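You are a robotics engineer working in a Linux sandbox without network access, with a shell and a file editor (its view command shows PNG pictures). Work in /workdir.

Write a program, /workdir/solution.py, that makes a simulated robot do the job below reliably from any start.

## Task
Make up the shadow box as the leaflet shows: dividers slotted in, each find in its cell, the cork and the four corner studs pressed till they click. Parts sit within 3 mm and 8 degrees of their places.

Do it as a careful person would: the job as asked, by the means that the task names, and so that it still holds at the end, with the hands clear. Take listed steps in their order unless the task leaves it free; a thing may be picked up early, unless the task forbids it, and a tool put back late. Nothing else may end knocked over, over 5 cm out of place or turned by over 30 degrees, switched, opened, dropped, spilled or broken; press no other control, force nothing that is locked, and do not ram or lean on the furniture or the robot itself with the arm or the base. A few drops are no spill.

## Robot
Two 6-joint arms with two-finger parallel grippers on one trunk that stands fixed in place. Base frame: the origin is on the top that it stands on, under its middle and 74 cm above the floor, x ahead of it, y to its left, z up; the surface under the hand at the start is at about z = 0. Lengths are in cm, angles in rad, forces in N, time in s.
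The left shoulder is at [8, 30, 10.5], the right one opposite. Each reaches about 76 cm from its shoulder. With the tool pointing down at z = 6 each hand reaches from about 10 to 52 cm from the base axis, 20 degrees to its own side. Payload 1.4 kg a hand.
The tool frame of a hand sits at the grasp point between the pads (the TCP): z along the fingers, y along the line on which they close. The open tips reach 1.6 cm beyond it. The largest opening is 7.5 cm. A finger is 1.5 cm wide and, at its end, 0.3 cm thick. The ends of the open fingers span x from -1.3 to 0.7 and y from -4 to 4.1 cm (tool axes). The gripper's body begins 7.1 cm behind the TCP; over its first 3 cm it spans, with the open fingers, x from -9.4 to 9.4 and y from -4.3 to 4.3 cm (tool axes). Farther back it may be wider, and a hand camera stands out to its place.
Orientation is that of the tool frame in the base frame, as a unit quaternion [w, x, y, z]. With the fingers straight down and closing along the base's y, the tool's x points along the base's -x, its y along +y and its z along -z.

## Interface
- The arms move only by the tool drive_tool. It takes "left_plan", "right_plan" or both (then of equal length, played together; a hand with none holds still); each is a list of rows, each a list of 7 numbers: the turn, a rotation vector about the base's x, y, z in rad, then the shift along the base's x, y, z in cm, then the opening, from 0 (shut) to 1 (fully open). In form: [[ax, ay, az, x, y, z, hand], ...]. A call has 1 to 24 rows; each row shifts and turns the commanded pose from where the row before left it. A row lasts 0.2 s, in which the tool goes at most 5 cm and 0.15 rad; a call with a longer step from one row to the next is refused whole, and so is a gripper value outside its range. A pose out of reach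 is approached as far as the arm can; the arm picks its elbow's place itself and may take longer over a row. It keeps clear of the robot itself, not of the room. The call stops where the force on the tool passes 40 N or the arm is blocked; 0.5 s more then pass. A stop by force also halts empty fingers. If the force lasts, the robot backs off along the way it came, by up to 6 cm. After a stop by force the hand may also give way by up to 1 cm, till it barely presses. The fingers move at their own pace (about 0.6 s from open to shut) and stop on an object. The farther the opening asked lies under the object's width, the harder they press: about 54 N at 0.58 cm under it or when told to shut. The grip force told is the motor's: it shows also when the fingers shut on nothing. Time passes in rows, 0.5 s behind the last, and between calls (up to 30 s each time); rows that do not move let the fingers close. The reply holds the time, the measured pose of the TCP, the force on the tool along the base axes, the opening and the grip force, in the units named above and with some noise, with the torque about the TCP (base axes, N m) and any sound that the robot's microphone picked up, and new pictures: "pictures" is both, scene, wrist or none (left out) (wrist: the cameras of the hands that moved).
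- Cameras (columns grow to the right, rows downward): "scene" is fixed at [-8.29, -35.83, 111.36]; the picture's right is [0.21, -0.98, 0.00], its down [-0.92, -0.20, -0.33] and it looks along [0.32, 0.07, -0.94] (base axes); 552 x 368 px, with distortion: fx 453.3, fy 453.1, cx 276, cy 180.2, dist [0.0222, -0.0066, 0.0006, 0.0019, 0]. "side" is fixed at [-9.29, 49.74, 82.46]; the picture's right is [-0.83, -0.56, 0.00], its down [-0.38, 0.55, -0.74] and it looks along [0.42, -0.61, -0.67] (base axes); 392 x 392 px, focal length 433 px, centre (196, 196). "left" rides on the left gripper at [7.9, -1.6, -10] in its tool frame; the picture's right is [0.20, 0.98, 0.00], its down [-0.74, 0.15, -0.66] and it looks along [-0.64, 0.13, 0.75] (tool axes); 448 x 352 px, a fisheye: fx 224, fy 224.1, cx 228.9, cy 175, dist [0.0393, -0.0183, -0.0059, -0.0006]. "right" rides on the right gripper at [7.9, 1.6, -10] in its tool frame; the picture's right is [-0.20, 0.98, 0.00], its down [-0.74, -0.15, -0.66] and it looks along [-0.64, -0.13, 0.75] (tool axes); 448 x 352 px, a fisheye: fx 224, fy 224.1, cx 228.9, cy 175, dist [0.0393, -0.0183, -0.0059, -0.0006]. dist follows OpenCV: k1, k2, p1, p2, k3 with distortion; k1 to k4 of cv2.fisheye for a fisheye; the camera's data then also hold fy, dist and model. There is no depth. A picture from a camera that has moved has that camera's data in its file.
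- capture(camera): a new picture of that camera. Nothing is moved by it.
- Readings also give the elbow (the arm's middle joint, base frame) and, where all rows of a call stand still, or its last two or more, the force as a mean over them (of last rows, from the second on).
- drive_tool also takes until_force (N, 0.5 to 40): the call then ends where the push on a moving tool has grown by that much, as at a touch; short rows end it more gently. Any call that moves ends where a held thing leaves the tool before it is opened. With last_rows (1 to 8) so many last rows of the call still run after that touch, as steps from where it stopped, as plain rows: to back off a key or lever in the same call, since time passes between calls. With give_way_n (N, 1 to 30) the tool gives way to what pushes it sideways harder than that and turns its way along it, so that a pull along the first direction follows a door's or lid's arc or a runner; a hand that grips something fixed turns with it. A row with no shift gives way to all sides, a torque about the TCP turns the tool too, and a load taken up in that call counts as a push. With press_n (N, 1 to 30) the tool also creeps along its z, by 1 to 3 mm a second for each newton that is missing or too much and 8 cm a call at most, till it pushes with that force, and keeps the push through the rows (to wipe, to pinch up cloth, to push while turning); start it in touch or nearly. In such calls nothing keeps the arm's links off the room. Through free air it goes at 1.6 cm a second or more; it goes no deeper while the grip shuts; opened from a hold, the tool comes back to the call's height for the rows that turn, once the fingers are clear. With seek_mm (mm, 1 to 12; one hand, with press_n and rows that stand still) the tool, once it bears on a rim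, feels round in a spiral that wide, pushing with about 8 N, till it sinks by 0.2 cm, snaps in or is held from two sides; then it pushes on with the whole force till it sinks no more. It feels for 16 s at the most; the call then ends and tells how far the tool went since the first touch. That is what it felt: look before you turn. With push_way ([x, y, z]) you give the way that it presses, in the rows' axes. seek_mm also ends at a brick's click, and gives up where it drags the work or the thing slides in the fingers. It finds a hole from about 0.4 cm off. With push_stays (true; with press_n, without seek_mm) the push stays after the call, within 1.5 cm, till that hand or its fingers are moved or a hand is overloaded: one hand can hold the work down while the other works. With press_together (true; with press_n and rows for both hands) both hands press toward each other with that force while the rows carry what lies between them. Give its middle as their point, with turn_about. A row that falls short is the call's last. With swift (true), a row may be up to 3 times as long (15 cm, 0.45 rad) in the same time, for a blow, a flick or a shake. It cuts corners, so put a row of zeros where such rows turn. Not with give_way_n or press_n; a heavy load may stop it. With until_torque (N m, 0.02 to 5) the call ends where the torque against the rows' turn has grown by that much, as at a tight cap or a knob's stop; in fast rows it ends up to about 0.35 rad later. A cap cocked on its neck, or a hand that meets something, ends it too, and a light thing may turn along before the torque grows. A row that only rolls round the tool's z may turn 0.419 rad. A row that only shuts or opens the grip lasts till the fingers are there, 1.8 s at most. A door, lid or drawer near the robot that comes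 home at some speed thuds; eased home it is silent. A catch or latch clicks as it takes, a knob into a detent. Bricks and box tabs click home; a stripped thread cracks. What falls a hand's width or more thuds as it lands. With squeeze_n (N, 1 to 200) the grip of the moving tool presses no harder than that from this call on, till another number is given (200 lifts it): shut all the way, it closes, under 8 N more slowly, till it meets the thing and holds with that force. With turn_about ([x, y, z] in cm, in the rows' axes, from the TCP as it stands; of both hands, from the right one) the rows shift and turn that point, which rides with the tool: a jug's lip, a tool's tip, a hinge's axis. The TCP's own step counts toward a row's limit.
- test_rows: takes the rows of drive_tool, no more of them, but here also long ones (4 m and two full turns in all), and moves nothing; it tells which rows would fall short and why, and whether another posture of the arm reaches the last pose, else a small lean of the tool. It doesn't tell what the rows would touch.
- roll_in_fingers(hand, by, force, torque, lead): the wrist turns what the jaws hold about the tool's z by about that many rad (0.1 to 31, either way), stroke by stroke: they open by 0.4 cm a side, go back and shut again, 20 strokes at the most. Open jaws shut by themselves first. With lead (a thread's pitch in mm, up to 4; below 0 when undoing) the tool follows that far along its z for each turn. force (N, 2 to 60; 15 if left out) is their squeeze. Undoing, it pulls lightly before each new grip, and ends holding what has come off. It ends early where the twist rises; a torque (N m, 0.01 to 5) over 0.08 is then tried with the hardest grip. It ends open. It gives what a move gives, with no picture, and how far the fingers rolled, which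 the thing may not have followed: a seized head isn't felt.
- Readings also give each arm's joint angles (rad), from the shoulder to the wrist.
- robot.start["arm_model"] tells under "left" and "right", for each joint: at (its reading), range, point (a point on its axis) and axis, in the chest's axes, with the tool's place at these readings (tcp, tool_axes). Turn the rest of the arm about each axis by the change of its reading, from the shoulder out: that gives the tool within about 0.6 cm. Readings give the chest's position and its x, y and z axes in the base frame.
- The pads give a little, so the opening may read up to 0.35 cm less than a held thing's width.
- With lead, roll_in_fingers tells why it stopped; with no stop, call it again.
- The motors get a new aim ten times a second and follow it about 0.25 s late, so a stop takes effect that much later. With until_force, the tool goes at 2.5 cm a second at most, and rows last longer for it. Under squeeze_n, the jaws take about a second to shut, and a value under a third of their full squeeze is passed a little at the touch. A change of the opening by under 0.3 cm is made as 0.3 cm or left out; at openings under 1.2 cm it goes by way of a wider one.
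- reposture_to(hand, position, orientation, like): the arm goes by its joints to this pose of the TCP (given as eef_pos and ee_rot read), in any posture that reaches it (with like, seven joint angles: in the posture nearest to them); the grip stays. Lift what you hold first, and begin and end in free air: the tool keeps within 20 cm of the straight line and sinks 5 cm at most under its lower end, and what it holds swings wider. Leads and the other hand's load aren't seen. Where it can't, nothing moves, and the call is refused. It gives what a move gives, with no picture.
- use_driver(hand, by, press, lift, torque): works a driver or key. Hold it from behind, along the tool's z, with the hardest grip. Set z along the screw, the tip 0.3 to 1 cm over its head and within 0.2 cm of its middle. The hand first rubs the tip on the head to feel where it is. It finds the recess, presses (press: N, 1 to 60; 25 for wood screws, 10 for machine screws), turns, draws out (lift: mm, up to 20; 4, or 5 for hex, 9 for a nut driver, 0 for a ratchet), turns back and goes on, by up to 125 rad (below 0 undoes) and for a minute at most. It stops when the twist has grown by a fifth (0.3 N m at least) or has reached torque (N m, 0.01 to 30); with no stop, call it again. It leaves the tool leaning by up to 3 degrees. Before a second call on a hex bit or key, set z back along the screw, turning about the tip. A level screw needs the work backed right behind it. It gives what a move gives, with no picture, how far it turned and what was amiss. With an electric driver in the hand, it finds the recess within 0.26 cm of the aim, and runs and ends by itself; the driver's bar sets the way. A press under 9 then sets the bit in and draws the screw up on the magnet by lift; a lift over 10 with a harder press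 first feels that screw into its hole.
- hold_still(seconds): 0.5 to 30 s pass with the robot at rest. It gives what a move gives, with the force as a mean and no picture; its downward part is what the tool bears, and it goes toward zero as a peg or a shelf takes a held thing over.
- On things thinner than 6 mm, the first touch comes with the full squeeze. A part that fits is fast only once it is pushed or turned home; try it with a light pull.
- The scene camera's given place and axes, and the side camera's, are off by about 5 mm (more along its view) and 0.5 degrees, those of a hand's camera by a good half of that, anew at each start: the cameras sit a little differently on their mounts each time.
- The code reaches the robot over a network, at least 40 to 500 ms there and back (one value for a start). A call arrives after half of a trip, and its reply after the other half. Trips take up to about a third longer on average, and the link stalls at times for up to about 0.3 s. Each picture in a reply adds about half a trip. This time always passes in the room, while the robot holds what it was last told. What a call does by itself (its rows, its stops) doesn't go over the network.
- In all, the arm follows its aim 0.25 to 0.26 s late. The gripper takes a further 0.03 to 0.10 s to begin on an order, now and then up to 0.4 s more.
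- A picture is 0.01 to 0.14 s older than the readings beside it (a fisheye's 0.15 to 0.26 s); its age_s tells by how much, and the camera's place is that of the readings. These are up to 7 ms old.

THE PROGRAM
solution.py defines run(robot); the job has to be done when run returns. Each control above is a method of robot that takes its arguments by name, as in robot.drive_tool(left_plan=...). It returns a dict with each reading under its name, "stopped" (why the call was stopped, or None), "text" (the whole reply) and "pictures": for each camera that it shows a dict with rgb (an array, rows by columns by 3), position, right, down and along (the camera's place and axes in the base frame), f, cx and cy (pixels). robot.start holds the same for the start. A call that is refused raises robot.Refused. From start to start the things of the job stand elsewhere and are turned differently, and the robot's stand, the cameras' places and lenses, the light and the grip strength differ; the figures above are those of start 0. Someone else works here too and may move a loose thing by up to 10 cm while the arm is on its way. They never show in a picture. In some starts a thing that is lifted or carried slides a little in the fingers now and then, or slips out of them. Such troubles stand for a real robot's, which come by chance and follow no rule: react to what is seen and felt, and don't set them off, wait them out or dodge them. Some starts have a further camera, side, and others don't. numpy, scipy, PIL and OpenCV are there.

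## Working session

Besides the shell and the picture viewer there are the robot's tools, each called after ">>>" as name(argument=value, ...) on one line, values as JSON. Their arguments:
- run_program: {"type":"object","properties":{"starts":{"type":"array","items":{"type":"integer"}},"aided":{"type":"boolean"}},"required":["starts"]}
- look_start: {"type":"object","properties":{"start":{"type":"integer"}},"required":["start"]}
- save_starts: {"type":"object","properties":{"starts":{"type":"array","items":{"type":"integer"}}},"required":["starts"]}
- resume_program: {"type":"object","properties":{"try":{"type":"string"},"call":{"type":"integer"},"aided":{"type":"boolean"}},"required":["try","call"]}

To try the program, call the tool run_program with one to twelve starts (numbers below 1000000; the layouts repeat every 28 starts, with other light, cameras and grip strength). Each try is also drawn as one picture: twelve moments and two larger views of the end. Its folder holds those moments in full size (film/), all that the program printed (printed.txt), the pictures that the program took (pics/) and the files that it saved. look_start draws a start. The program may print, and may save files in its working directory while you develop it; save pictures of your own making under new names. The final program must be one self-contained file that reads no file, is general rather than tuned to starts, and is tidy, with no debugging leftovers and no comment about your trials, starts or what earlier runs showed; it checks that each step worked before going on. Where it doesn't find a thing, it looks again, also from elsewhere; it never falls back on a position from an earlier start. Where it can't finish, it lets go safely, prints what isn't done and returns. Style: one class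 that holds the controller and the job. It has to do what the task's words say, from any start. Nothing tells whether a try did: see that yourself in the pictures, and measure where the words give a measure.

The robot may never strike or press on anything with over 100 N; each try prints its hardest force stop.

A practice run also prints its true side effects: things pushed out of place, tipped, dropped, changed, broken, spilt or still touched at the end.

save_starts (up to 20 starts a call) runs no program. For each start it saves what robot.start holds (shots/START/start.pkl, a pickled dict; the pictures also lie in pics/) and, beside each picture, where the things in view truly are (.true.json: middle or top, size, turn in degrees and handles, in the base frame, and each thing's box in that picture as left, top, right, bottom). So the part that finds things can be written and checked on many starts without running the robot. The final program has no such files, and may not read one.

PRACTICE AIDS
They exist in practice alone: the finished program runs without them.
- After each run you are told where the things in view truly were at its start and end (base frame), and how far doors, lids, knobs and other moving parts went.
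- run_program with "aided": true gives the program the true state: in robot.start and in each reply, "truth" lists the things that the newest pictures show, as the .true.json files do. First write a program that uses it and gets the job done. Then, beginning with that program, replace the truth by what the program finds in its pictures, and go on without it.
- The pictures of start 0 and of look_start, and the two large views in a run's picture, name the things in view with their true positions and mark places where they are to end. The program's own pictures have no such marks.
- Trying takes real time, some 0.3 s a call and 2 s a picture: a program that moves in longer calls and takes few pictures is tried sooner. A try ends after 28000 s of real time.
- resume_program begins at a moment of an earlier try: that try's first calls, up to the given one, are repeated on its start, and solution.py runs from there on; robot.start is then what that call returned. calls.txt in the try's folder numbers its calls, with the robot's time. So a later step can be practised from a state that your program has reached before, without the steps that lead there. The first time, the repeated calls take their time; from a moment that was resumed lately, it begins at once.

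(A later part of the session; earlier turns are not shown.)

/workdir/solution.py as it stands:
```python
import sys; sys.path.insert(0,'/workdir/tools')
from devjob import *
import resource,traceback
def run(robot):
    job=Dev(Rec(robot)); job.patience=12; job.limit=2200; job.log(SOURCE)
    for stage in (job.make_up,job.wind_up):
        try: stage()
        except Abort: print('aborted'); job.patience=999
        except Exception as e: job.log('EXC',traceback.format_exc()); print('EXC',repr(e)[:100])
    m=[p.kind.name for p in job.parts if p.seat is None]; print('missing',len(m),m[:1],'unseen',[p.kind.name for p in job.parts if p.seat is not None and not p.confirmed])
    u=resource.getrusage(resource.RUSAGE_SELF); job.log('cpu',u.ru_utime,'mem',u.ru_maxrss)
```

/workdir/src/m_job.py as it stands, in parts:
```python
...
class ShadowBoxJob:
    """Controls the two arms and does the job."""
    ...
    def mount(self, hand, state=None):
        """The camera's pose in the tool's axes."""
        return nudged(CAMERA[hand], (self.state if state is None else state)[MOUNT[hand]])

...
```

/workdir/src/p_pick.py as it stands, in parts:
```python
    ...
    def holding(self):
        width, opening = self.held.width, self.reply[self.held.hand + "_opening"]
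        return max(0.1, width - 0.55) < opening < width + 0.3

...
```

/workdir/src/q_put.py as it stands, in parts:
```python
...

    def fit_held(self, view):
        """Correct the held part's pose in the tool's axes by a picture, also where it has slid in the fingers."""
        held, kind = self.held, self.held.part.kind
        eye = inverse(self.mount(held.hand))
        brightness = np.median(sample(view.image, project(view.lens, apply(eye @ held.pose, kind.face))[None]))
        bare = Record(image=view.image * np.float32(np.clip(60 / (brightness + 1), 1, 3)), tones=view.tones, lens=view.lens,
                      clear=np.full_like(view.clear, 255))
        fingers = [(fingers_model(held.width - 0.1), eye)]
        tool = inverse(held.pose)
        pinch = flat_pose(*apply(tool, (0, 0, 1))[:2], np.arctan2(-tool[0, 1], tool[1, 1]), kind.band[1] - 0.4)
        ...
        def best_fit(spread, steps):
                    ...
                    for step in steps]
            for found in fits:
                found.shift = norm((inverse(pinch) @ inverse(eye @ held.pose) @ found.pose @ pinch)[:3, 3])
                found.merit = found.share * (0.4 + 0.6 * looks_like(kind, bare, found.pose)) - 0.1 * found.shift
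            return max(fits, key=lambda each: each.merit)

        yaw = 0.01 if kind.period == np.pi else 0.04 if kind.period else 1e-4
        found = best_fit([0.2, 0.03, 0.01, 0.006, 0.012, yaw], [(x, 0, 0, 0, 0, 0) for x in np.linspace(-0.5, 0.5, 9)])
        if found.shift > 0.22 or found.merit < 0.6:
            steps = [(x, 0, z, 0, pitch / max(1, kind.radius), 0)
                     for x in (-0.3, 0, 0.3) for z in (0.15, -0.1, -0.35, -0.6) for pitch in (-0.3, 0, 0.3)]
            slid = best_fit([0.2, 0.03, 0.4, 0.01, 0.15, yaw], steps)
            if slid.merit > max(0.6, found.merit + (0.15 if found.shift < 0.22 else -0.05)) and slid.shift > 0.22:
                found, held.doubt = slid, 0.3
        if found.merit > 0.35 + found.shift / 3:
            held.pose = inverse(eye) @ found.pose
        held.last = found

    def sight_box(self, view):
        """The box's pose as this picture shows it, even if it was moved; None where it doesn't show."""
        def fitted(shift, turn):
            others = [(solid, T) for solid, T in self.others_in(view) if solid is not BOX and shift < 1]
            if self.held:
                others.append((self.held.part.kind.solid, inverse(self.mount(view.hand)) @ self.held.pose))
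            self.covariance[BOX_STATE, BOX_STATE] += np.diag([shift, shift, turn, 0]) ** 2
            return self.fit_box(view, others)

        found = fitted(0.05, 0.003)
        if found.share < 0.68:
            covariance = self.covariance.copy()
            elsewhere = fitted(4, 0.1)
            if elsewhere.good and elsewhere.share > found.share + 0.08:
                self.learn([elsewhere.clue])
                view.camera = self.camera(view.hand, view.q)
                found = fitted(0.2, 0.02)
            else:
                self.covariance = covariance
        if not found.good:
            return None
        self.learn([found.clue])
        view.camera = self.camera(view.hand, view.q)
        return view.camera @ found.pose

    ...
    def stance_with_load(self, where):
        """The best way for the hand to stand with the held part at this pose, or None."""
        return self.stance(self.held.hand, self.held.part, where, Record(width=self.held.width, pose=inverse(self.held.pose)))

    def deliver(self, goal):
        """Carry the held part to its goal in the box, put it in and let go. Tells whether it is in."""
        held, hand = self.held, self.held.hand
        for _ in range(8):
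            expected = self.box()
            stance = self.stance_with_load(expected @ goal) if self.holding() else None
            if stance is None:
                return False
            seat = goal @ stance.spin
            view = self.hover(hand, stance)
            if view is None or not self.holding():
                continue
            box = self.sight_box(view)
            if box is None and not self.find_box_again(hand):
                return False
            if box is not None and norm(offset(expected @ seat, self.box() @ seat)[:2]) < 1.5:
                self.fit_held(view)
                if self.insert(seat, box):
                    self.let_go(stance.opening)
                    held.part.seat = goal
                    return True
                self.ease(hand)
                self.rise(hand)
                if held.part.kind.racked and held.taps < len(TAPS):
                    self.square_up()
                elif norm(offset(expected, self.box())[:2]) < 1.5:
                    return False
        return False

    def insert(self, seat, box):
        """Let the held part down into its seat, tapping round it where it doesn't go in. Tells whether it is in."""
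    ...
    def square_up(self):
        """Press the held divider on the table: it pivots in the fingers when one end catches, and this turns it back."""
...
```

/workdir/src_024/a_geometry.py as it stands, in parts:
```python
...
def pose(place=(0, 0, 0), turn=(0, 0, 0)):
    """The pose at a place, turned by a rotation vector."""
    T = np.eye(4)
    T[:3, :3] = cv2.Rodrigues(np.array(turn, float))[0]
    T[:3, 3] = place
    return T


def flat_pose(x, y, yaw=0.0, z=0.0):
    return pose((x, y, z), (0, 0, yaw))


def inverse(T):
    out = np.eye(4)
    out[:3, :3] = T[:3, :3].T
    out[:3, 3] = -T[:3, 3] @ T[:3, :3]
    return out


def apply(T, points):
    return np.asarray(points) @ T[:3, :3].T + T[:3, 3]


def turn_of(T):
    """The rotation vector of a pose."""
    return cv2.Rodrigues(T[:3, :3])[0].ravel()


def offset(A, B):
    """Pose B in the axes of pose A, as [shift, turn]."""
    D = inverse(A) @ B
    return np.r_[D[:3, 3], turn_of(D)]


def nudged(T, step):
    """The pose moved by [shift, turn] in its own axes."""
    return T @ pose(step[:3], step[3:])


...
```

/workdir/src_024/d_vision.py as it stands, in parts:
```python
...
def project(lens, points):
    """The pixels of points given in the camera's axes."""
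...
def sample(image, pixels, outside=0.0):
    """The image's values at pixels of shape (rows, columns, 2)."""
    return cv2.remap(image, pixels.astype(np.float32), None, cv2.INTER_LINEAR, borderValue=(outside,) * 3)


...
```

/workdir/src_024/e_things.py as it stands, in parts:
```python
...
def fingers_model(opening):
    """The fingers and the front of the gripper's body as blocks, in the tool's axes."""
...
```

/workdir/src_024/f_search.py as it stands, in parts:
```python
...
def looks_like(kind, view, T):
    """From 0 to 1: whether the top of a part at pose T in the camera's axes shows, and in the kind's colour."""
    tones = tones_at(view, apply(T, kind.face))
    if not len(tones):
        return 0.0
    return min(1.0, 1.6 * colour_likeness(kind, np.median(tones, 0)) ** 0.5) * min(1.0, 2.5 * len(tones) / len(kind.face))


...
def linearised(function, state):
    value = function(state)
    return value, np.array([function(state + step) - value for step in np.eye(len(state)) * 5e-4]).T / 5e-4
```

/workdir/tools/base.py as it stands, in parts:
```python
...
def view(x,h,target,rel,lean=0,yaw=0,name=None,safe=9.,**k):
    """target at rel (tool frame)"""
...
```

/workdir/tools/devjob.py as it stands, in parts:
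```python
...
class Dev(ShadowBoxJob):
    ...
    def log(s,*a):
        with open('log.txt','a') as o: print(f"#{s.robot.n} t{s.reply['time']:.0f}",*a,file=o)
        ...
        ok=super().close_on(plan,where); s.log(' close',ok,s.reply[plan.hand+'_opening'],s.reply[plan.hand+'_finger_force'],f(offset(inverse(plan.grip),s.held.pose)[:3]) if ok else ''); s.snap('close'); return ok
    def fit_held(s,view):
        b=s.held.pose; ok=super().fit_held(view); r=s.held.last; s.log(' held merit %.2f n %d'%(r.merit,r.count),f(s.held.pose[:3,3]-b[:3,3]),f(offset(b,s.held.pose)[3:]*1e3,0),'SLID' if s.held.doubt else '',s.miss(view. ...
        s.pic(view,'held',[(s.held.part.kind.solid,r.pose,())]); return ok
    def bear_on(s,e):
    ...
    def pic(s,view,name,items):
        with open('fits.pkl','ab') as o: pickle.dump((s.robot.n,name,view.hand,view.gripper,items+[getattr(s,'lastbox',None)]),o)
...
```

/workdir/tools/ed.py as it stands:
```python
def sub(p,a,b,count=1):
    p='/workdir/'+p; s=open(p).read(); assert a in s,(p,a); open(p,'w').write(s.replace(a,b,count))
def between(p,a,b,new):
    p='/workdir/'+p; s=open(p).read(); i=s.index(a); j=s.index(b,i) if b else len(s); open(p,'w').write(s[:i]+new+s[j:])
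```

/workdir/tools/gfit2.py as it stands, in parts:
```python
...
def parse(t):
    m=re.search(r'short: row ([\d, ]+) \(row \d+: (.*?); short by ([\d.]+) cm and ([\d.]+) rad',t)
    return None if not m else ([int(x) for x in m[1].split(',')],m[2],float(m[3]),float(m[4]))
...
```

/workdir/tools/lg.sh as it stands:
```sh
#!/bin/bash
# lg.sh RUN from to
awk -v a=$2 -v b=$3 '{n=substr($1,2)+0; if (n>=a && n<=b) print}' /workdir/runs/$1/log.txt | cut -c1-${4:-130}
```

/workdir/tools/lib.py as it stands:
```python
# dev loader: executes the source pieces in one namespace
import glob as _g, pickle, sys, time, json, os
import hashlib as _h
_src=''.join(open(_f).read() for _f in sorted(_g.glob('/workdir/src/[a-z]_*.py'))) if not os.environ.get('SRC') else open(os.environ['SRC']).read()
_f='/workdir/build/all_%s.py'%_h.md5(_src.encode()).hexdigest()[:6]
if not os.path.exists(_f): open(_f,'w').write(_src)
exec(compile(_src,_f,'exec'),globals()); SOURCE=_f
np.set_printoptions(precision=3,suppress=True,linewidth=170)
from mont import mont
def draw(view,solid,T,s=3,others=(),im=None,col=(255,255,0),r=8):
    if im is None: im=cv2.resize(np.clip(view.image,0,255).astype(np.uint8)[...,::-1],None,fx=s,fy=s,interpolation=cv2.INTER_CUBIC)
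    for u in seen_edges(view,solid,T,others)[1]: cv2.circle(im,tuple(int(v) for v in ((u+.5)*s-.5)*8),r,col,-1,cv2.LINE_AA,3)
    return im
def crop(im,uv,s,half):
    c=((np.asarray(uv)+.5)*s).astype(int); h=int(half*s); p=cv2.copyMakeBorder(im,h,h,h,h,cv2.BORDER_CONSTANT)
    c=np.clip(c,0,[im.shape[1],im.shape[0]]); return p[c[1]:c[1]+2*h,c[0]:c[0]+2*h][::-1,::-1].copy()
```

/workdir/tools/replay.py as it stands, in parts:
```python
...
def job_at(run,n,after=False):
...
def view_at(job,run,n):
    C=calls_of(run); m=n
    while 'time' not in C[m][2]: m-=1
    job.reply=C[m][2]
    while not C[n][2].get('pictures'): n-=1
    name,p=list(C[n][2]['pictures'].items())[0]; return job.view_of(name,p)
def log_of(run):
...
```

```bash
cd /workdir; cat tools/show.py; grep -H "SLID" runs/02[0-4]*/log.txt | awk -F'[/:]' '{print $2, $4}' | awk '{k=$1; n=substr($2,2)+0; if(k!=pk || n>pn+40) print; pk=k; pn=n}' | cut -c1-130; python - <<'EOF'
import sys; sys.path.insert(0,'/workdir/tools')
from replay import *
run='024_start75'; ims=[]
L=log_of(run)
ns=[n for n,s,k,h in L if s.startswith('close True') and k.name=='corner stud']
print(ns)
for c in ns[:6]:
    n=c+1
    job=job_at(run,n); v=view_at(job,run,n); eye=inverse(job.mount(job.held.hand)); T=eye@job.held.pose
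    v.clear[:]=255
    im=draw(v,STUD,T,8,r=10); ims.append(crop(im,project(v.lens,apply(T,(0,0,.5))),8,30))
    print(n,job.held.pose[:3,3],turn_of(job.held.pose), job.reply[job.held.hand+'_opening'])
cv2.imwrite('v/a.png',np.vstack([np.hstack(ims[:3]),np.hstack(ims[3:6])]))
EOF
```

```text
# show.py RUN out.png scale half n1 n2 ... : pictures of calls with the logged fits
from dev import *
def fits(run):
    try: return calls(f'/workdir/runs/{run}/fits.pkl')
    except FileNotFoundError: return []
def picture(C,n):
    while not C[n][2].get('pictures'): n-=1
    return list(C[n][2]['pictures'].items())[0]
def shown(run,ns,s,half,box=True,marks=True):
    C=calls(f'/workdir/runs/{run}/calls.pkl'); F=fits(run); out=[]
    for n in ns:
        name,p=picture(C,n); v=Record(image=p['rgb'].astype(np.float32),lens=lens_of(p)); v.clear=np.full(v.image.shape[:2],255,np.uint8)
        im=cv2.resize(bgr(v),None,fx=s,fy=s,interpolation=cv2.INTER_CUBIC); c=project(v.lens,inverse(CAMERA[name])[:3,3]+[0,0,0]) if name in HANDS else (200,180)
        c=project(v.lens,apply(inverse(CAMERA[name]),[0,0,1.8]))
        for m,nm,hand,gr,items in F:
            if m==n and marks:
                v.clear=clear_pixels(v.lens,np.eye(4),np.empty((0,4)),gr)
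                for it,col in zip(items,[(255,255,0),(0,255,255)]):
                    if it and (box or col[0]): draw(v,it[0],it[1],s,it[2],im,col,r=9)
                if nm=='seated': c=project(v.lens,items[0][1][:3,3])
        im=crop(im,c,s,half) if half else im[::-1,::-1].copy()
        cv2.putText(im,str(n),(3,14),0,.5,(255,255,255),1); out.append(im)
    return out
if __name__=='__main__':
    run,s,half,cols=sys.argv[1],float(sys.argv[2]),int(sys.argv[3]),int(sys.argv[4])
    ims=shown(run,[int(a) for a in sys.argv[5:]],s,half,box=not os.environ.get('NOBOX'),marks=not os.environ.get('BARE'))
    while len(ims)%cols: ims.append(ims[0]*0)
    cv2.imwrite('/workdir/v/a.png',np.vstack([np.hstack(ims[i:i+cols]) for i in range(0,len(ims),cols)]))
023_start60 #81 t197  held merit 0.72 n 69 [-0.60 0.02 0.50] [3 152 1] SLID miss [-0.15 -0.11 1.22] 1
024_start57 #63 t154  held merit 0.69 n 60 [0.19 -0.01 -0.10] [1 -18 -1] SLID 
024_start60 #59 t150  held merit 0.64 n 64 [-0.39 -0.04 -0.12] [-2 50 14] SLID 
024_start60 #127 t281  held merit 0.90 n 24 [-0.49 0.00 -0.39] [2 121 -1] SLID miss [-0.31 0.00 1.49] -7
024_start60 #347 t720  held merit 0.97 n 27 [-0.10 0.00 -0.44] [1 186 -5] SLID miss [-0.66 -0.10 1.49] -7
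024_start60 #559 t1137  held merit 0.87 n 29 [0.06 0.01 0.17] [-2 51 3] SLID miss [-0.21 -0.07 1.42] 2
024_start60 #676 t1371  held merit 0.78 n 27 [0.19 -0.00 -0.10] [3 85 -2] SLID miss [-1.36 -1.30 1.48] -1
024_start60 #929 t1881  held merit 0.67 n 18 [0.04 0.01 -0.32] [1 137 -3] SLID miss [-0.03 0.02 1.46] 2
024_start66 #245 t482  held merit 0.94 n 24 [-0.28 0.01 -0.12] [-70 -18 -0] SLID 
024_start70 #567 t1009  held merit 0.74 n 12 [0.22 -0.01 0.36] [-53 -14 0] SLID miss [-0.03 -0.08 0.52] -0
024_start74 #564 t1208  held merit 0.81 n 65 [-0.16 0.01 -0.31] [-98 -360 0] SLID miss [1.54 -0.51 1.35] 8
024_start75 #447 t829  held merit 0.96 n 12 [-0.26 -0.01 -0.29] [0 71 -0] SLID 
024_start77 #185 t364  held merit 0.84 n 74 [-0.34 -0.00 0.50] [12 -12 -0] SLID 
[423, 446, 463, 593, 615, 636]
424 [0.244 0.    1.76 ] [-0.    -2.967  0.   ] 1.18
447 [0.121 0.    1.8  ] [-0.    -2.967  0.   ] 1.18
464 [0.285 0.    1.825] [-0.    -2.967  0.   ] 1.15
594 [0.16  0.    1.824] [-0.    -2.967  0.   ] 1.15
616 [-0.273  0.     1.669] [-1.14   2.752 -0.1  ] 1.18
637 [-0.412  0.     1.791] [-1.734  2.26  -0.306] 1.15
```

View /workdir/v/a.png

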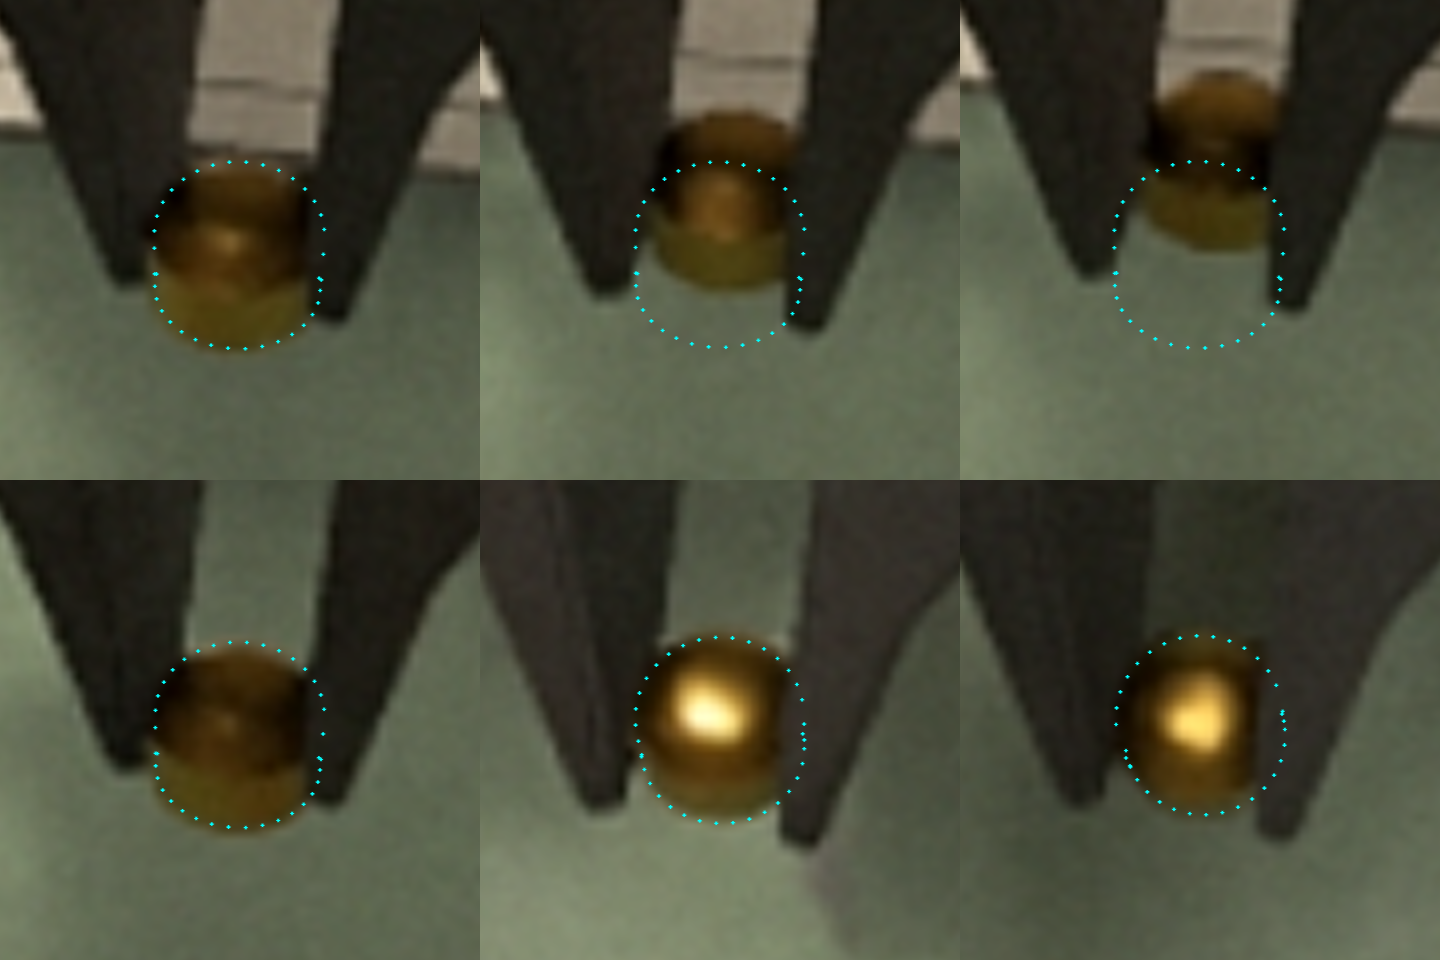

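```bash
cd /workdir; cat > /tmp/e3.py <<'EOF'
import sys; sys.path.insert(0,'/workdir/tools')
from ed import *
Q='src/q_put.py'
between(Q,'        if found.shift > 0.22 or found.merit < 0.6:','    def sight_box','''        if found.shift > 0.22 or found.merit < 0.7:
            steps = [(x, 0, z, 0, pitch / max(1, kind.radius), 0)
                     for x in np.linspace(-0.9, 0.9, 7) for z in (0.3, 0.1, -0.1, -0.35, -0.6) for pitch in (-0.3, 0, 0.3)]
            slid = best_fit([0.4, 0.03, 0.3, 0.01, 0.15, yaw], steps)
            if slid.merit > max(0.6, found.merit + (0.15 if found.shift < 0.22 else -0.05)) and slid.shift > 0.22:
                found, held.doubt = slid, 0.3
        if found.merit > min(0.6, 0.35 + found.shift / 3):
            held.pose = inverse(eye) @ found.pose
        return found.merit

''')
sub(Q,'''        """Correct the held part's pose in the tool's axes by a picture, also where it has slid in the fingers."""''','''        """Correct the held part's pose in the tool's axes by a picture, also where it has slid. Returns the fit's merit."""''')
sub('tools/devjob.py',"ok=super().fit_held(view); r=s.held.last; s.log(' held merit %.2f n %d'%(r.merit,r.count)","ok=super().fit_held(view); s.log(' held merit %.2f'%ok")
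sub('tools/devjob.py',"s.pic(view,'held',[(s.held.part.kind.solid,r.pose,())])","s.pic(view,'held',[(s.held.part.kind.solid,inverse(s.mount(view.hand))@s.held.pose,())])")
EOF
python /tmp/e3.py; cat > tools/heldtest.py <<'EOF'
# heldtest.py RUN... : refit the held part in the first pictures after each pick
from replay import *
import collections
from multiprocessing import Pool
def one(run):
    out=[];L=log_of(run);job=None
    for i,(n,s,kind,hand) in enumerate(L):
        if s.startswith('close True'):
            job=job_at(run,n+1); job.held.width=getattr(job.held,'width',kind.holds[0][0]); k=0; p0=job.held.pose.copy()
        if s.startswith('held merit') and job and k<3:
            k+=1; v=view_at(job,run,n); b=job.held.pose.copy(); t=time.process_time(); m=job.fit_held(v); t=time.process_time()-t; im=None
            if m<.5 or (job.held.doubt and norm(b[:3,3]-job.held.pose[:3,3])>.15):
                eye=inverse(job.mount(job.held.hand)); v.clear[:]=255; s_=4
                im=draw(v,kind.solid,eye@p0,s_,col=(0,0,255),r=6); draw(v,kind.solid,eye@job.held.pose,s_,im=im,r=8); im=crop(im,project(v.lens,apply(eye,(0,0,1.4))),s_,35); cv2.putText(im,'%s %d %.2f'%(run[9:],n,m),(3,14),0,.5,(255,255,255),1)
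            out.append((kind.name,run,n,m,t,np.r_[job.held.pose[:3,3]-p0[:3,3],turn_of(job.held.pose@inverse(p0))],job.held.doubt,im))
    return out
if __name__=='__main__':
    runs=[os.path.basename(d) for p in sys.argv[1:] for d in sorted(glob.glob(f'/workdir/runs/{p}*'))]
    R=sum(Pool(2).map(one,runs),[]); pickle.dump(R,open('/tmp/held.pkl','wb'))
    for k in KINDS:
        r=[x for x in R if x[0]==k.name]
        if r: m=np.array([x[3] for x in r]); o=np.array([x[5] for x in r]); print('%-14s n %3d merit med %.2f min %.2f <.5: %d slid %d cpu %.1f'%(k.name,len(r),np.median(m),m.min(),(m<.5).sum(),sum(x[6]>0 for x in r),max(x[4] for x in r)),'rms',np.sqrt((o**2).mean(0))[[0,1,2,5]].round(2))
    ims=[]
    for x in R:
        if x[7] is not None: print(x[0][:9],x[1][9:],x[2],round(x[3],2),x[6],x[5][[0,2,4]].round(2)); ims.append(x[7])
    ims=ims[:24]
    while len(ims)%6: ims.append(ims[0]*0)
    cv2.imwrite('/workdir/v/a.png',np.vstack([np.hstack(ims[i:i+6]) for i in range(0,len(ims),6)]))
EOF
time python tools/heldtest.py 024
```

```text
long divider   n  36 merit med 0.77 min 0.43 <.5: 1 slid 5 cpu 1.5 rms [0.12 0.02 0.07 0.  ]
short divider  n 127 merit med 0.73 min 0.52 <.5: 0 slid 5 cpu 1.1 rms [0.11 0.02 0.04 0.  ]
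bottle         n  30 merit med 0.79 min 0.44 <.5: 1 slid 0 cpu 1.0 rms [0.07 0.02 0.01 0.  ]
teal spool     n  30 merit med 0.85 min 0.58 <.5: 0 slid 0 cpu 1.0 rms [0.07 0.01 0.01 0.  ]
red spool      n  27 merit med 0.85 min 0.67 <.5: 0 slid 3 cpu 0.9 rms [0.13 0.01 0.16 0.  ]
cork           n  27 merit med 0.84 min 0.58 <.5: 0 slid 3 cpu 0.8 rms [0.14 0.01 0.03 0.  ]
large bead     n  30 merit med 0.81 min 0.48 <.5: 2 slid 0 cpu 0.8 rms [0.06 0.02 0.03 0.  ]
large cog      n  24 merit med 0.80 min 0.65 <.5: 0 slid 0 cpu 1.2 rms [0.07 0.02 0.01 0.02]
small bead     n  24 merit med 0.76 min 0.51 <.5: 0 slid 0 cpu 0.9 rms [0.06 0.02 0.01 0.  ]
small cog      n  24 merit med 0.82 min 0.68 <.5: 0 slid 0 cpu 0.6 rms [0.04 0.01 0.01 0.02]
thimble        n  24 merit med 0.88 min 0.52 <.5: 0 slid 0 cpu 0.7 rms [0.04 0.01 0.   0.  ]
domino         n  24 merit med 0.86 min 0.72 <.5: 0 slid 0 cpu 0.1 rms [0.08 0.02 0.02 0.  ]
mask           n  30 merit med 0.79 min 0.57 <.5: 0 slid 0 cpu 1.1 rms [0.04 0.01 0.02 0.  ]
corner stud    n 103 merit med 1.00 min 0.57 <.5: 0 slid 12 cpu 0.9 rms [0.15 0.01 0.07 0.  ]
long divi 57 63 0.68 0.3 [ 0.19 -0.11 -0.02]
long divi 60 57 0.43 0.0 [0. 0. 0.]
long divi 60 59 0.61 0.3 [-0.4  -0.11 -0.05]
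short div 60 1050 0.78 0.3 [ 0.82  0.1  -0.02]
short div 60 1052 0.85 0.3 [-0.03  0.18  0.01]
short div 66 106 0.62 0.3 [-0.41  0.04 -0.02]
cork 66 245 0.94 0.3 [-0.31 -0.08 -0.07]
large bea 67 238 0.48 0.0 [ 0.02 -0.01  0.  ]
large bea 67 240 0.49 0.0 [-0.   -0.    0.01]
corner st 70 520 0.83 0.3 [-0.08  0.22  0.07]
corner st 70 604 0.97 0.3 [ 0.07 -0.27 -0.08]
bottle 71 147 0.44 0.0 [ 0.02 -0.01 -0.  ]
corner st 75 447 0.96 0.3 [-0.39 -0.14  0.01]
corner st 75 464 0.84 0.3 [-0.73 -0.2  -0.01]
corner st 75 639 0.94 0.3 [ 0.07 -0.05  0.07]
red spool 77 185 0.86 0.3 [-0.33  0.49 -0.02]
real	1m11.139s
user	2m17.722s
sys	0m0.986s
```

View /workdir/v/a.png

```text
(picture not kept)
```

```bash
cd /workdir; sed -i 's/if found.shift > 0.22 or found.merit < 0.7:/if found.shift > 0.22 or found.merit < 0.6:/' src/q_put.py; sed -n '/def fit_held/,/def sight_box/p' src/q_put.py | tail -16; python tools/heldtest.py 024 | tail -n +15; tools/lg.sh 024_start60 1030 1060 140 | cut -c1-140
```

```text
                found.merit = found.share * (0.4 + 0.6 * looks_like(kind, bare, found.pose)) - 0.1 * found.shift
            return max(fits, key=lambda each: each.merit)

        yaw = 0.01 if kind.period == np.pi else 0.04 if kind.period else 1e-4
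        found = best_fit([0.2, 0.03, 0.01, 0.006, 0.012, yaw], [(x, 0, 0, 0, 0, 0) for x in np.linspace(-0.5, 0.5, 9)])
        if found.shift > 0.22 or found.merit < 0.6:
            steps = [(x, 0, z, 0, pitch / max(1, kind.radius), 0)
                     for x in np.linspace(-0.9, 0.9, 7) for z in (0.3, 0.1, -0.1, -0.35, -0.6) for pitch in (-0.3, 0, 0.3)]
            slid = best_fit([0.4, 0.03, 0.3, 0.01, 0.15, yaw], steps)
            if slid.merit > max(0.6, found.merit + (0.15 if found.shift < 0.22 else -0.05)) and slid.shift > 0.22:
                found, held.doubt = slid, 0.3
        if found.merit > min(0.6, 0.35 + found.shift / 3):
            held.pose = inverse(eye) @ found.pose
        return found.merit

    def sight_box(self, view):
long divi 57 63 0.68 0.3 [ 0.19 -0.11 -0.02]
long divi 60 57 0.43 0.0 [0. 0. 0.]
long divi 60 59 0.61 0.3 [-0.4  -0.11 -0.05]
short div 60 1050 0.78 0.3 [ 0.82  0.1  -0.02]
short div 60 1052 0.85 0.3 [-0.03  0.18  0.01]
short div 66 106 0.62 0.3 [-0.41  0.04 -0.02]
cork 66 245 0.94 0.3 [-0.31 -0.08 -0.07]
large bea 67 238 0.48 0.0 [ 0.02 -0.01  0.  ]
large bea 67 240 0.49 0.0 [-0.   -0.    0.01]
corner st 70 520 0.83 0.3 [-0.08  0.22  0.07]
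corner st 70 604 0.97 0.3 [ 0.07 -0.27 -0.08]
bottle 71 147 0.44 0.0 [ 0.02 -0.01 -0.  ]
corner st 75 447 0.96 0.3 [-0.39 -0.14  0.01]
corner st 75 464 0.84 0.3 [-0.73 -0.2  -0.01]
corner st 75 639 0.94 0.3 [ 0.07 -0.05  0.07]
red spool 77 185 0.86 0.3 [-0.33  0.49 -0.02]
#1032 t2084  settle True n 5 err [-0.28 -1.55 -0.01] 
#1035 t2087  glide rise  err [-0.38 -1.55 -0.43] F [-4 2 -2] 
#1035 t2087 pick False
#1035 t2087 PLAN short divider left lean 0 cost 1.2 w0.4/2.4 lead 0 gap 13.4 from [30 23] to [18 -3] 
#1037 t2091  measure short divider 0.77 [0.24 -0.09 -0.12 -0.01]
#1042 t2100  settle True n 5 err [-0.33 -1.14 -0.01] 
#1048 t2110  settle True n 5 err [-0.37 -0.86 0.02] 
#1049 t2111  close True 0.31 53.0 [0.92 -0.00 0.00]
#1050 t2114  glide rise  err [-0.19 -0.79 -0.49] F [-2 2 -2] 
#1050 t2114  held merit 0.72 n 24 [0.23 -0.01 0.03] [1 59 -7] SLID 
#1050 t2114 pick True
#1050 t2114   deliver -> False
#1050 t2114 SET_DOWN
#1052 t2118  held merit 0.89 n 47 [-0.27 -0.00 0.15] [-0 -70 4] SLID 
#1057 t2128  settle True n 5 err [0.23 -1.54 0.02] 
#1058 t2130  glide feel_table  err [0.29 -1.54 0.09] F [-0 -1 2] 
#1059 t2131  glide feel_table  err [0.29 -1.50 0.52] F [1 -0 5] 
#1059 t2131  table -0.48
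#1060 t2132  glide ease  err [0.09 -1.18 0.01] F [-1 0 0] 
```

```bash
cd /workdir; cat > /tmp/t.py <<'EOF'
import sys; sys.path.insert(0,'/workdir/tools')
from replay import *
import dev
G=ShadowBoxJob.fit_held.__globals__
def tracer(frame,event,arg):
    if frame.f_code.co_name=='best_fit':
        def ret(fr,ev,a):
            if ev=='return': print('    best',len(fr.f_locals['steps']),'merit %.2f share %.2f n %d shift %.2f'%(a.merit,a.share,a.count,a.shift))
        frame.f_trace_lines=False
        return ret
for run,n in (('024_start70',520),('024_start70',604),('024_start75',639),('024_start66',106),('024_start77',185),('024_start57',63),('024_start60',59)):
    L=log_of(run); c=max(m for m,s,k,h in L if s.startswith('close True') and m<n)
    job=job_at(run,c+1); p0=job.held.pose.copy()
    print(run,n,job.held.part.kind.name,[s for m,s,k,h in L if m==c][-1])
    for m in [m for m,s,k,h in L if s.startswith('held merit') and m>c][:3]:
        v=view_at(job,run,m); sys.settrace(tracer); r=job.fit_held(v); sys.settrace(None); print('  ',m,(job.held.pose[:3,3]-p0[:3,3]).round(2),job.held.doubt, '| ran:',[s for k,s,_,_ in L if k==m and s.startswith('held')][0][5:60])
EOF
python /tmp/t.py
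```

```text
024_start70 520 corner stud close True 1.16 52.2 [-0.00 0.01 0.32]
    best 9 merit 0.86 share 0.86 n 12 shift 0.00
   518 [ 0. -0.  0.] 0.0 | ran: merit 0.86 n 12 [0.00 -0.00 0.00] [0 0 0]  
    best 9 merit 0.57 share 0.57 n 8 shift 0.04
    best 105 merit 0.83 share 0.86 n 12 shift 0.24
   520 [-0.08 -0.01  0.22] 0.3 | ran: merit 0.51 n 13 [0.00 0.00 0.00] [0 0 0]  
    best 9 merit 0.85 share 0.85 n 11 shift 0.01
   523 [-0.07 -0.01  0.22] 0.3 | ran: merit 0.56 n 8 [0.10 -0.00 -0.02] [0 0 0]  miss [0.08 0
024_start70 604 corner stud close True 1.16 52.3 [0.06 -0.00 0.13]
    best 9 merit 0.47 share 0.47 n 7 shift 0.01
    best 105 merit 0.97 share 1.00 n 14 shift 0.29
   604 [ 0.07  0.01 -0.27] 0.3 | ran: merit 0.47 n 7 [-0.00 -0.00 0.00] [0 1 0]  
    best 9 merit 1.00 share 1.00 n 16 shift 0.02
   606 [ 0.09  0.01 -0.28] 0.3 | ran: merit 0.99 n 14 [-0.07 0.01 0.04] [-0 -1 -0]  
    best 9 merit 1.00 share 1.00 n 16 shift 0.00
   609 [ 0.09  0.   -0.28] 0.3 | ran: merit 0.93 n 13 [-0.00 0.01 0.00] [-0 -1 0]  miss [-0.1
024_start75 639 corner stud close True 1.15 60.1 [0.00 0.00 -0.01]
    best 9 merit 0.73 share 0.78 n 8 shift 0.53
    best 105 merit 0.91 share 0.92 n 12 shift 0.12
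   637 [-0.5  -0.   -0.18] 0.0 | ran: merit 0.73 n 8 [-0.50 -0.00 -0.18] [0 -0 -0]  
    best 9 merit 0.95 share 1.00 n 12 shift 0.53
    best 105 merit 0.94 share 1.00 n 13 shift 0.58
   639 [ 0.07 -0.   -0.05] 0.3 | ran: merit 0.95 n 12 [0.50 0.01 0.18] [-1 0 0]  
    best 9 merit 0.92 share 0.92 n 11 shift 0.01
   642 [ 0.07  0.01 -0.05] 0.3 | ran: merit 0.75 n 9 [-0.01 0.01 -0.00] [-1 0 0]  miss [0.23 
024_start66 106 short divider close True 0.29 56.7 [0.05 -0.00 0.13]
    best 9 merit 0.55 share 0.82 n 36 shift 0.31
    best 105 merit 0.62 share 0.92 n 41 shift 0.38
   106 [-0.41 -0.01  0.04] 0.3 | ran: merit 0.55 n 36 [-0.32 -0.01 -0.01] [1 5 7]  
    best 9 merit 0.66 share 0.86 n 38 shift 0.01
   108 [-0.42 -0.01  0.04] 0.3 | ran: merit 0.66 n 38 [-0.06 -0.00 -0.03] [0 12 -2]  
    best 9 merit 0.66 share 0.84 n 37 shift 0.01
   110 [-0.42 -0.02  0.04] 0.3 | ran: merit 0.66 n 37 [0.00 -0.01 -0.01] [1 4 0]  miss [-0.04
024_start77 185 red spool close True 2.27 22.5 [0.04 0.02 0.06]
    best 9 merit 0.58 share 0.59 n 47 shift 0.10
    best 105 merit 0.86 share 0.91 n 75 shift 0.58
   185 [-0.33 -0.    0.49] 0.3 | ran: merit 0.84 n 74 [-0.34 -0.00 0.50] [12 -12 -0] SLID 
    best 9 merit 0.94 share 0.94 n 77 shift 0.01
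   187 [-0.34  0.    0.49] 0.3 | ran: merit 0.94 n 77 [-0.01 0.00 -0.00] [1 -1 -0] SLID 
    best 9 merit 0.84 share 0.84 n 69 shift 0.01
   189 [-0.33  0.01  0.49] 0.3 | ran: merit 0.84 n 69 [0.01 0.00 0.00] [-1 2 0] SLID miss [-0
024_start57 63 long divider close True 0.31 50.9 [-0.01 0.00 0.01]
    best 9 merit 0.68 share 0.84 n 59 shift 0.25
    best 105 merit 0.68 share 0.84 n 59 shift 0.25
   63 [ 0.19 -0.01 -0.11] 0.3 | ran: merit 0.69 n 60 [0.19 -0.01 -0.10] [1 -18 -1] SLID 
    best 9 merit 0.73 share 0.74 n 52 shift 0.02
   65 [ 0.21 -0.03 -0.1 ] 0.3 | ran: merit 0.73 n 52 [0.03 -0.02 0.01] [0 3 -3] SLID 
    best 9 merit 0.80 share 0.80 n 56 shift 0.01
   67 [ 0.23 -0.03 -0.09] 0.3 | ran: merit 0.80 n 56 [0.02 0.00 0.01] [1 4 -0] SLID miss [-0
024_start60 59 long divider close True 0.3 53.2 [-0.01 0.00 0.02]
    best 9 merit 0.43 share 0.64 n 50 shift 0.33
    best 105 merit 0.53 share 0.60 n 54 shift 0.65
   57 [0. 0. 0.] 0.0 | ran: merit 0.43 n 50 [0.00 0.00 0.00] [0 0 0]  
    best 9 merit 0.56 share 0.71 n 55 shift 0.32
    best 105 merit 0.61 share 0.77 n 61 shift 0.32
   59 [-0.4  -0.04 -0.11] 0.3 | ran: merit 0.64 n 64 [-0.39 -0.04 -0.12] [-2 50 14] SLID 
    best 9 merit 0.66 share 0.78 n 61 shift 0.01
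   62 [-0.4  -0.05 -0.11] 0.3 | ran: merit 0.66 n 61 [0.00 -0.00 -0.00] [1 -3 -5] SLID miss 
```

```bash
cd /workdir; cat > /tmp/e4.py <<'EOF'
import sys; sys.path.insert(0,'/workdir/tools')
from ed import *
Q='src/q_put.py'
between(Q,'    def fit_held(','    def sight_box','''    def match_held(self, view, spread, steps):
        """The held part's best fit in a picture, starting from each [shift, turn] about the spot where it is pinched."""
        held, kind = self.held, self.held.part.kind
        eye = inverse(self.mount(held.hand))
        expected, tool = eye @ held.pose, inverse(held.pose)
        brightness = np.median(sample(view.image, project(view.lens, apply(expected, kind.face))[None]))
        bare = Record(image=view.image * np.float32(np.clip(60 / (brightness + 1), 1, 3)), tones=view.tones, lens=view.lens,
                      clear=np.full_like(view.clear, 255))
        fingers = [(fingers_model(held.width - 0.1), eye)]
        pinch = flat_pose(*apply(tool, (0, 0, 1))[:2], np.arctan2(-tool[0, 1], tool[1, 1]), kind.band[1] - 0.4)

        def moved(step):
            return nudged(pinch, step) @ inverse(pinch)

        _, J = linearised(lambda step: offset(np.eye(4), moved(step)), np.zeros(6))
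        spread = J @ np.diag(np.array(spread) ** 2) @ J.T
        fits = [fit(bare, kind.solid, expected, spread, (2.5, 2, 1.5, 1.5), expected @ moved(step), fingers) for step in steps]
        for found in fits:
            found.shift = norm(offset(expected @ pinch, found.pose @ pinch)[:3])
            found.merit = found.share * (0.4 + 0.6 * looks_like(kind, bare, found.pose)) - 0.1 * found.shift
        return max(fits, key=lambda each: each.merit)

    def fit_held(self, view):
        """Correct the held part's pose in the tool's axes by a picture, also where it has slid in the fingers."""
        held, kind = self.held, self.held.part.kind
        yaw = 0.01 if kind.period == np.pi else 0.04 if kind.period else 1e-4
        found = self.match_held(view, [0.2, 0.03, 0.01, 0.006, 0.012, yaw], [(x, 0, 0, 0, 0, 0) for x in np.linspace(-0.5, 0.5, 9)])
        if found.shift > 0.22 or found.merit < 0.6:
            steps = [(x, 0, z, 0, pitch / max(1, kind.radius), 0)
                     for x in np.linspace(-0.9, 0.9, 7) for z in (0.3, 0.1, -0.1, -0.35, -0.6) for pitch in (-0.3, 0, 0.3)]
            slid = self.match_held(view, [0.4, 0.03, 0.3, 0.01, 0.15, yaw], steps)
            if slid.merit > max(0.6, found.merit + (0.15 if found.shift < 0.22 else -0.05)) and max(slid.shift, found.shift) > 0.22:
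                found, held.doubt = slid, 0.3
        if found.merit > min(0.6, 0.35 + found.shift / 3):
            held.pose = self.mount(held.hand) @ found.pose
            if kind.pressed and found.shift > 0.6:
                held.taps = len(TAPS)  # too near the pads' edge to be pressed; it has to be taken anew

''')
sub(Q,'''            stance = self.stance_with_load(expected @ goal) if self.holding() else None''','''            stance = self.stance_with_load(expected @ goal) if self.holding() and held.taps < len(TAPS) else None''')
sub(Q,'''                if held.part.kind.racked and held.taps < len(TAPS):
                    self.square_up()
                elif norm(offset(expected, self.box())[:2]) < 1.5:
                    return False''','''                if norm(offset(expected, self.box())[:2]) > 1.5:
                    held.taps = 0
                elif not held.part.kind.racked:
                    return False
                if held.part.kind.racked:
                    self.square_up()''')
D='tools/devjob.py'
sub(D,"    def fit_held(s,view):\n        b=s.held.pose; ok=super().fit_held(view); s.log(' held merit %.2f'%ok","    def match_held(s,*a):\n        r=super().match_held(*a); s.merits.append(r.merit); return r\n    def fit_held(s,view):\n        s.merits=[]; b=s.held.pose; ok=super().fit_held(view); s.log(' held merit',' '.join('%.2f'%m for m in s.merits)")
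sub('tools/heldtest.py',"m=job.fit_held(v);","ms=[]; job.match_held=lambda *a:(lambda r:(ms.append(r.merit),r)[1])(ShadowBoxJob.match_held(job,*a)); job.fit_held(v); m=max(ms);")
EOF
python /tmp/e4.py; cat > tools/build.sh <<'EOF'
#!/bin/bash
# the self-contained program
cd /workdir; cat src/[a-z]_*.py > final.py; python -m pyflakes final.py 2>/dev/null; python -c "import ast;ast.parse(open('final.py').read())"; wc final.py
EOF
chmod +x tools/build.sh; tools/build.sh; cp final.py solution.py; python tools/heldtest.py 024_start75 | tail -5; sed -n '/def deliver/,/def insert/p' src/q_put.py; grep -n "open(\|import \|print(" final.py
```

```text
  2054  14317 111229 final.py
domino         n   3 merit med 0.84 min 0.84 <.5: 0 slid 0 cpu 0.1 rms [0.04 0.02 0.   0.  ]
mask           n   3 merit med 0.86 min 0.85 <.5: 0 slid 0 cpu 0.2 rms [0.02 0.02 0.   0.  ]
corner stud    n  17 merit med 0.91 min 0.65 <.5: 0 slid 8 cpu 1.2 rms [0.34 0.01 0.1  0.  ]
corner st 75 447 0.96 0.3 [-0.39 -0.14  0.01]
corner st 75 464 0.84 0.3 [-0.73 -0.2  -0.01]
    def deliver(self, goal):
        """Carry the held part to its goal in the box, put it in and let go. Tells whether it is in."""
        held, hand = self.held, self.held.hand
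        for _ in range(8):
            expected = self.box()
            stance = self.stance_with_load(expected @ goal) if self.holding() and held.taps < len(TAPS) else None
            if stance is None:
                return False
            seat = goal @ stance.spin
            view = self.hover(hand, stance)
            if view is None or not self.holding():
                continue
            box = self.sight_box(view)
            if box is None and not self.find_box_again(hand):
                return False
            if box is not None and norm(offset(expected @ seat, self.box() @ seat)[:2]) < 1.5:
                self.fit_held(view)
                if self.insert(seat, box):
                    self.let_go(stance.opening)
                    held.part.seat = goal
                    return True
                self.ease(hand)
                self.rise(hand)
                if norm(offset(expected, self.box())[:2]) > 1.5:
                    held.taps = 0
                elif not held.part.kind.racked:
                    return False
                if held.part.kind.racked:
                    self.square_up()
        return False

    def insert(self, seat, box):
7:from functools import lru_cache
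8:from types import SimpleNamespace as Record
10:import cv2
11:import numpy as np
12:from scipy.ndimage import gaussian_filter1d
13:from scipy.optimize import linear_sum_assignment
2040:            print("Not done, not in the box:", ", ".join(missing))
2042:            print("Put in, but not seen to sit right:", ", ".join(unseen))
2044:            print("The shadow box is made up.")
2053:            print("Had to stop:", repr(error))
```

>>> run_program(starts=[57])

```text
start 57: the program ran to its end; ended at 960 s after 536 calls; force stops 0; side effects: none; picture: runs/025_start57/film.png
truly, at the start (base frame, cm): shadow box middle [27.8, -9.9, 2.1], turned -92.0 degrees; red spool middle [32.1, -44.3, 1.4], turned 150.0 degrees; teal spool middle [20.8, -27.9, 1.4], turned 121.0 degrees; tiny bottle middle [41.1, 4.2, 1.6], turned -145.0 degrees; large cog middle [31.4, -39.3, 0.4], turned -89.0 degrees; small cog middle [28.6, -50.9, 0.4], turned -105.0 degrees; large disc bead middle [11.4, -44.5, 0.4], turned 68.0 degrees; small disc bead middle [22.2, -35.6, 0.4], turned -174.0 degrees; domino middle [39.5, -9.2, 0.5], turned 63.0 degrees; resin mask middle [41.8, -17.1, 0.5], turned 170.0 degrees; thimble middle [15.9, -6.2, 1.1], turned 158.0 degrees; long divider middle [21.5, 18.3, 1.8], turned -90.0 degrees; short divider middle [26.0, 18.3, 1.8], turned -90.0 degrees; short divider middle [30.5, 18.3, 1.8], turned -90.0 degrees; short divider middle [35.0, 18.3, 1.8], turned -90.0 degrees; cork middle [16.5, -29.9, 0.7], turned -82.0 degrees
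truly, at the end (base frame, cm): shadow box middle [27.7, -9.9, 2.1], turned -92.0 degrees; red spool middle [31.2, -1.1, 2.0], turned 177.0 degrees; teal spool middle [24.2, -18.7, 2.0], turned 163.0 degrees; tiny bottle middle [30.8, -13.0, 2.2], turned -119.0 degrees; large cog middle [30.5, -19.0, 2.6], turned -19.0 degrees; small cog middle [30.5, -19.0, 3.4], turned -23.0 degrees; large disc bead middle [24.9, -0.7, 2.6], turned -173.0 degrees; small disc bead middle [25.0, -0.8, 3.4], turned -133.0 degrees; domino middle [24.8, -6.7, 2.7], turned 88.0 degrees; resin mask middle [31.0, -7.1, 2.9], turned -92.0 degrees; thimble middle [24.5, -12.8, 2.7], turned 78.0 degrees; long divider middle [27.7, -9.9, 1.9], turned -92.0 degrees; short divider middle [28.0, -3.9, 1.9], turned -3.0 degrees; short divider middle [27.8, -9.9, 1.9], turned -2.0 degrees; short divider middle [27.5, -15.9, 1.9], turned 178.0 degrees; cork middle [30.8, -13.0, 3.9], turned -42.0 degrees
The shadow box is made up.
```

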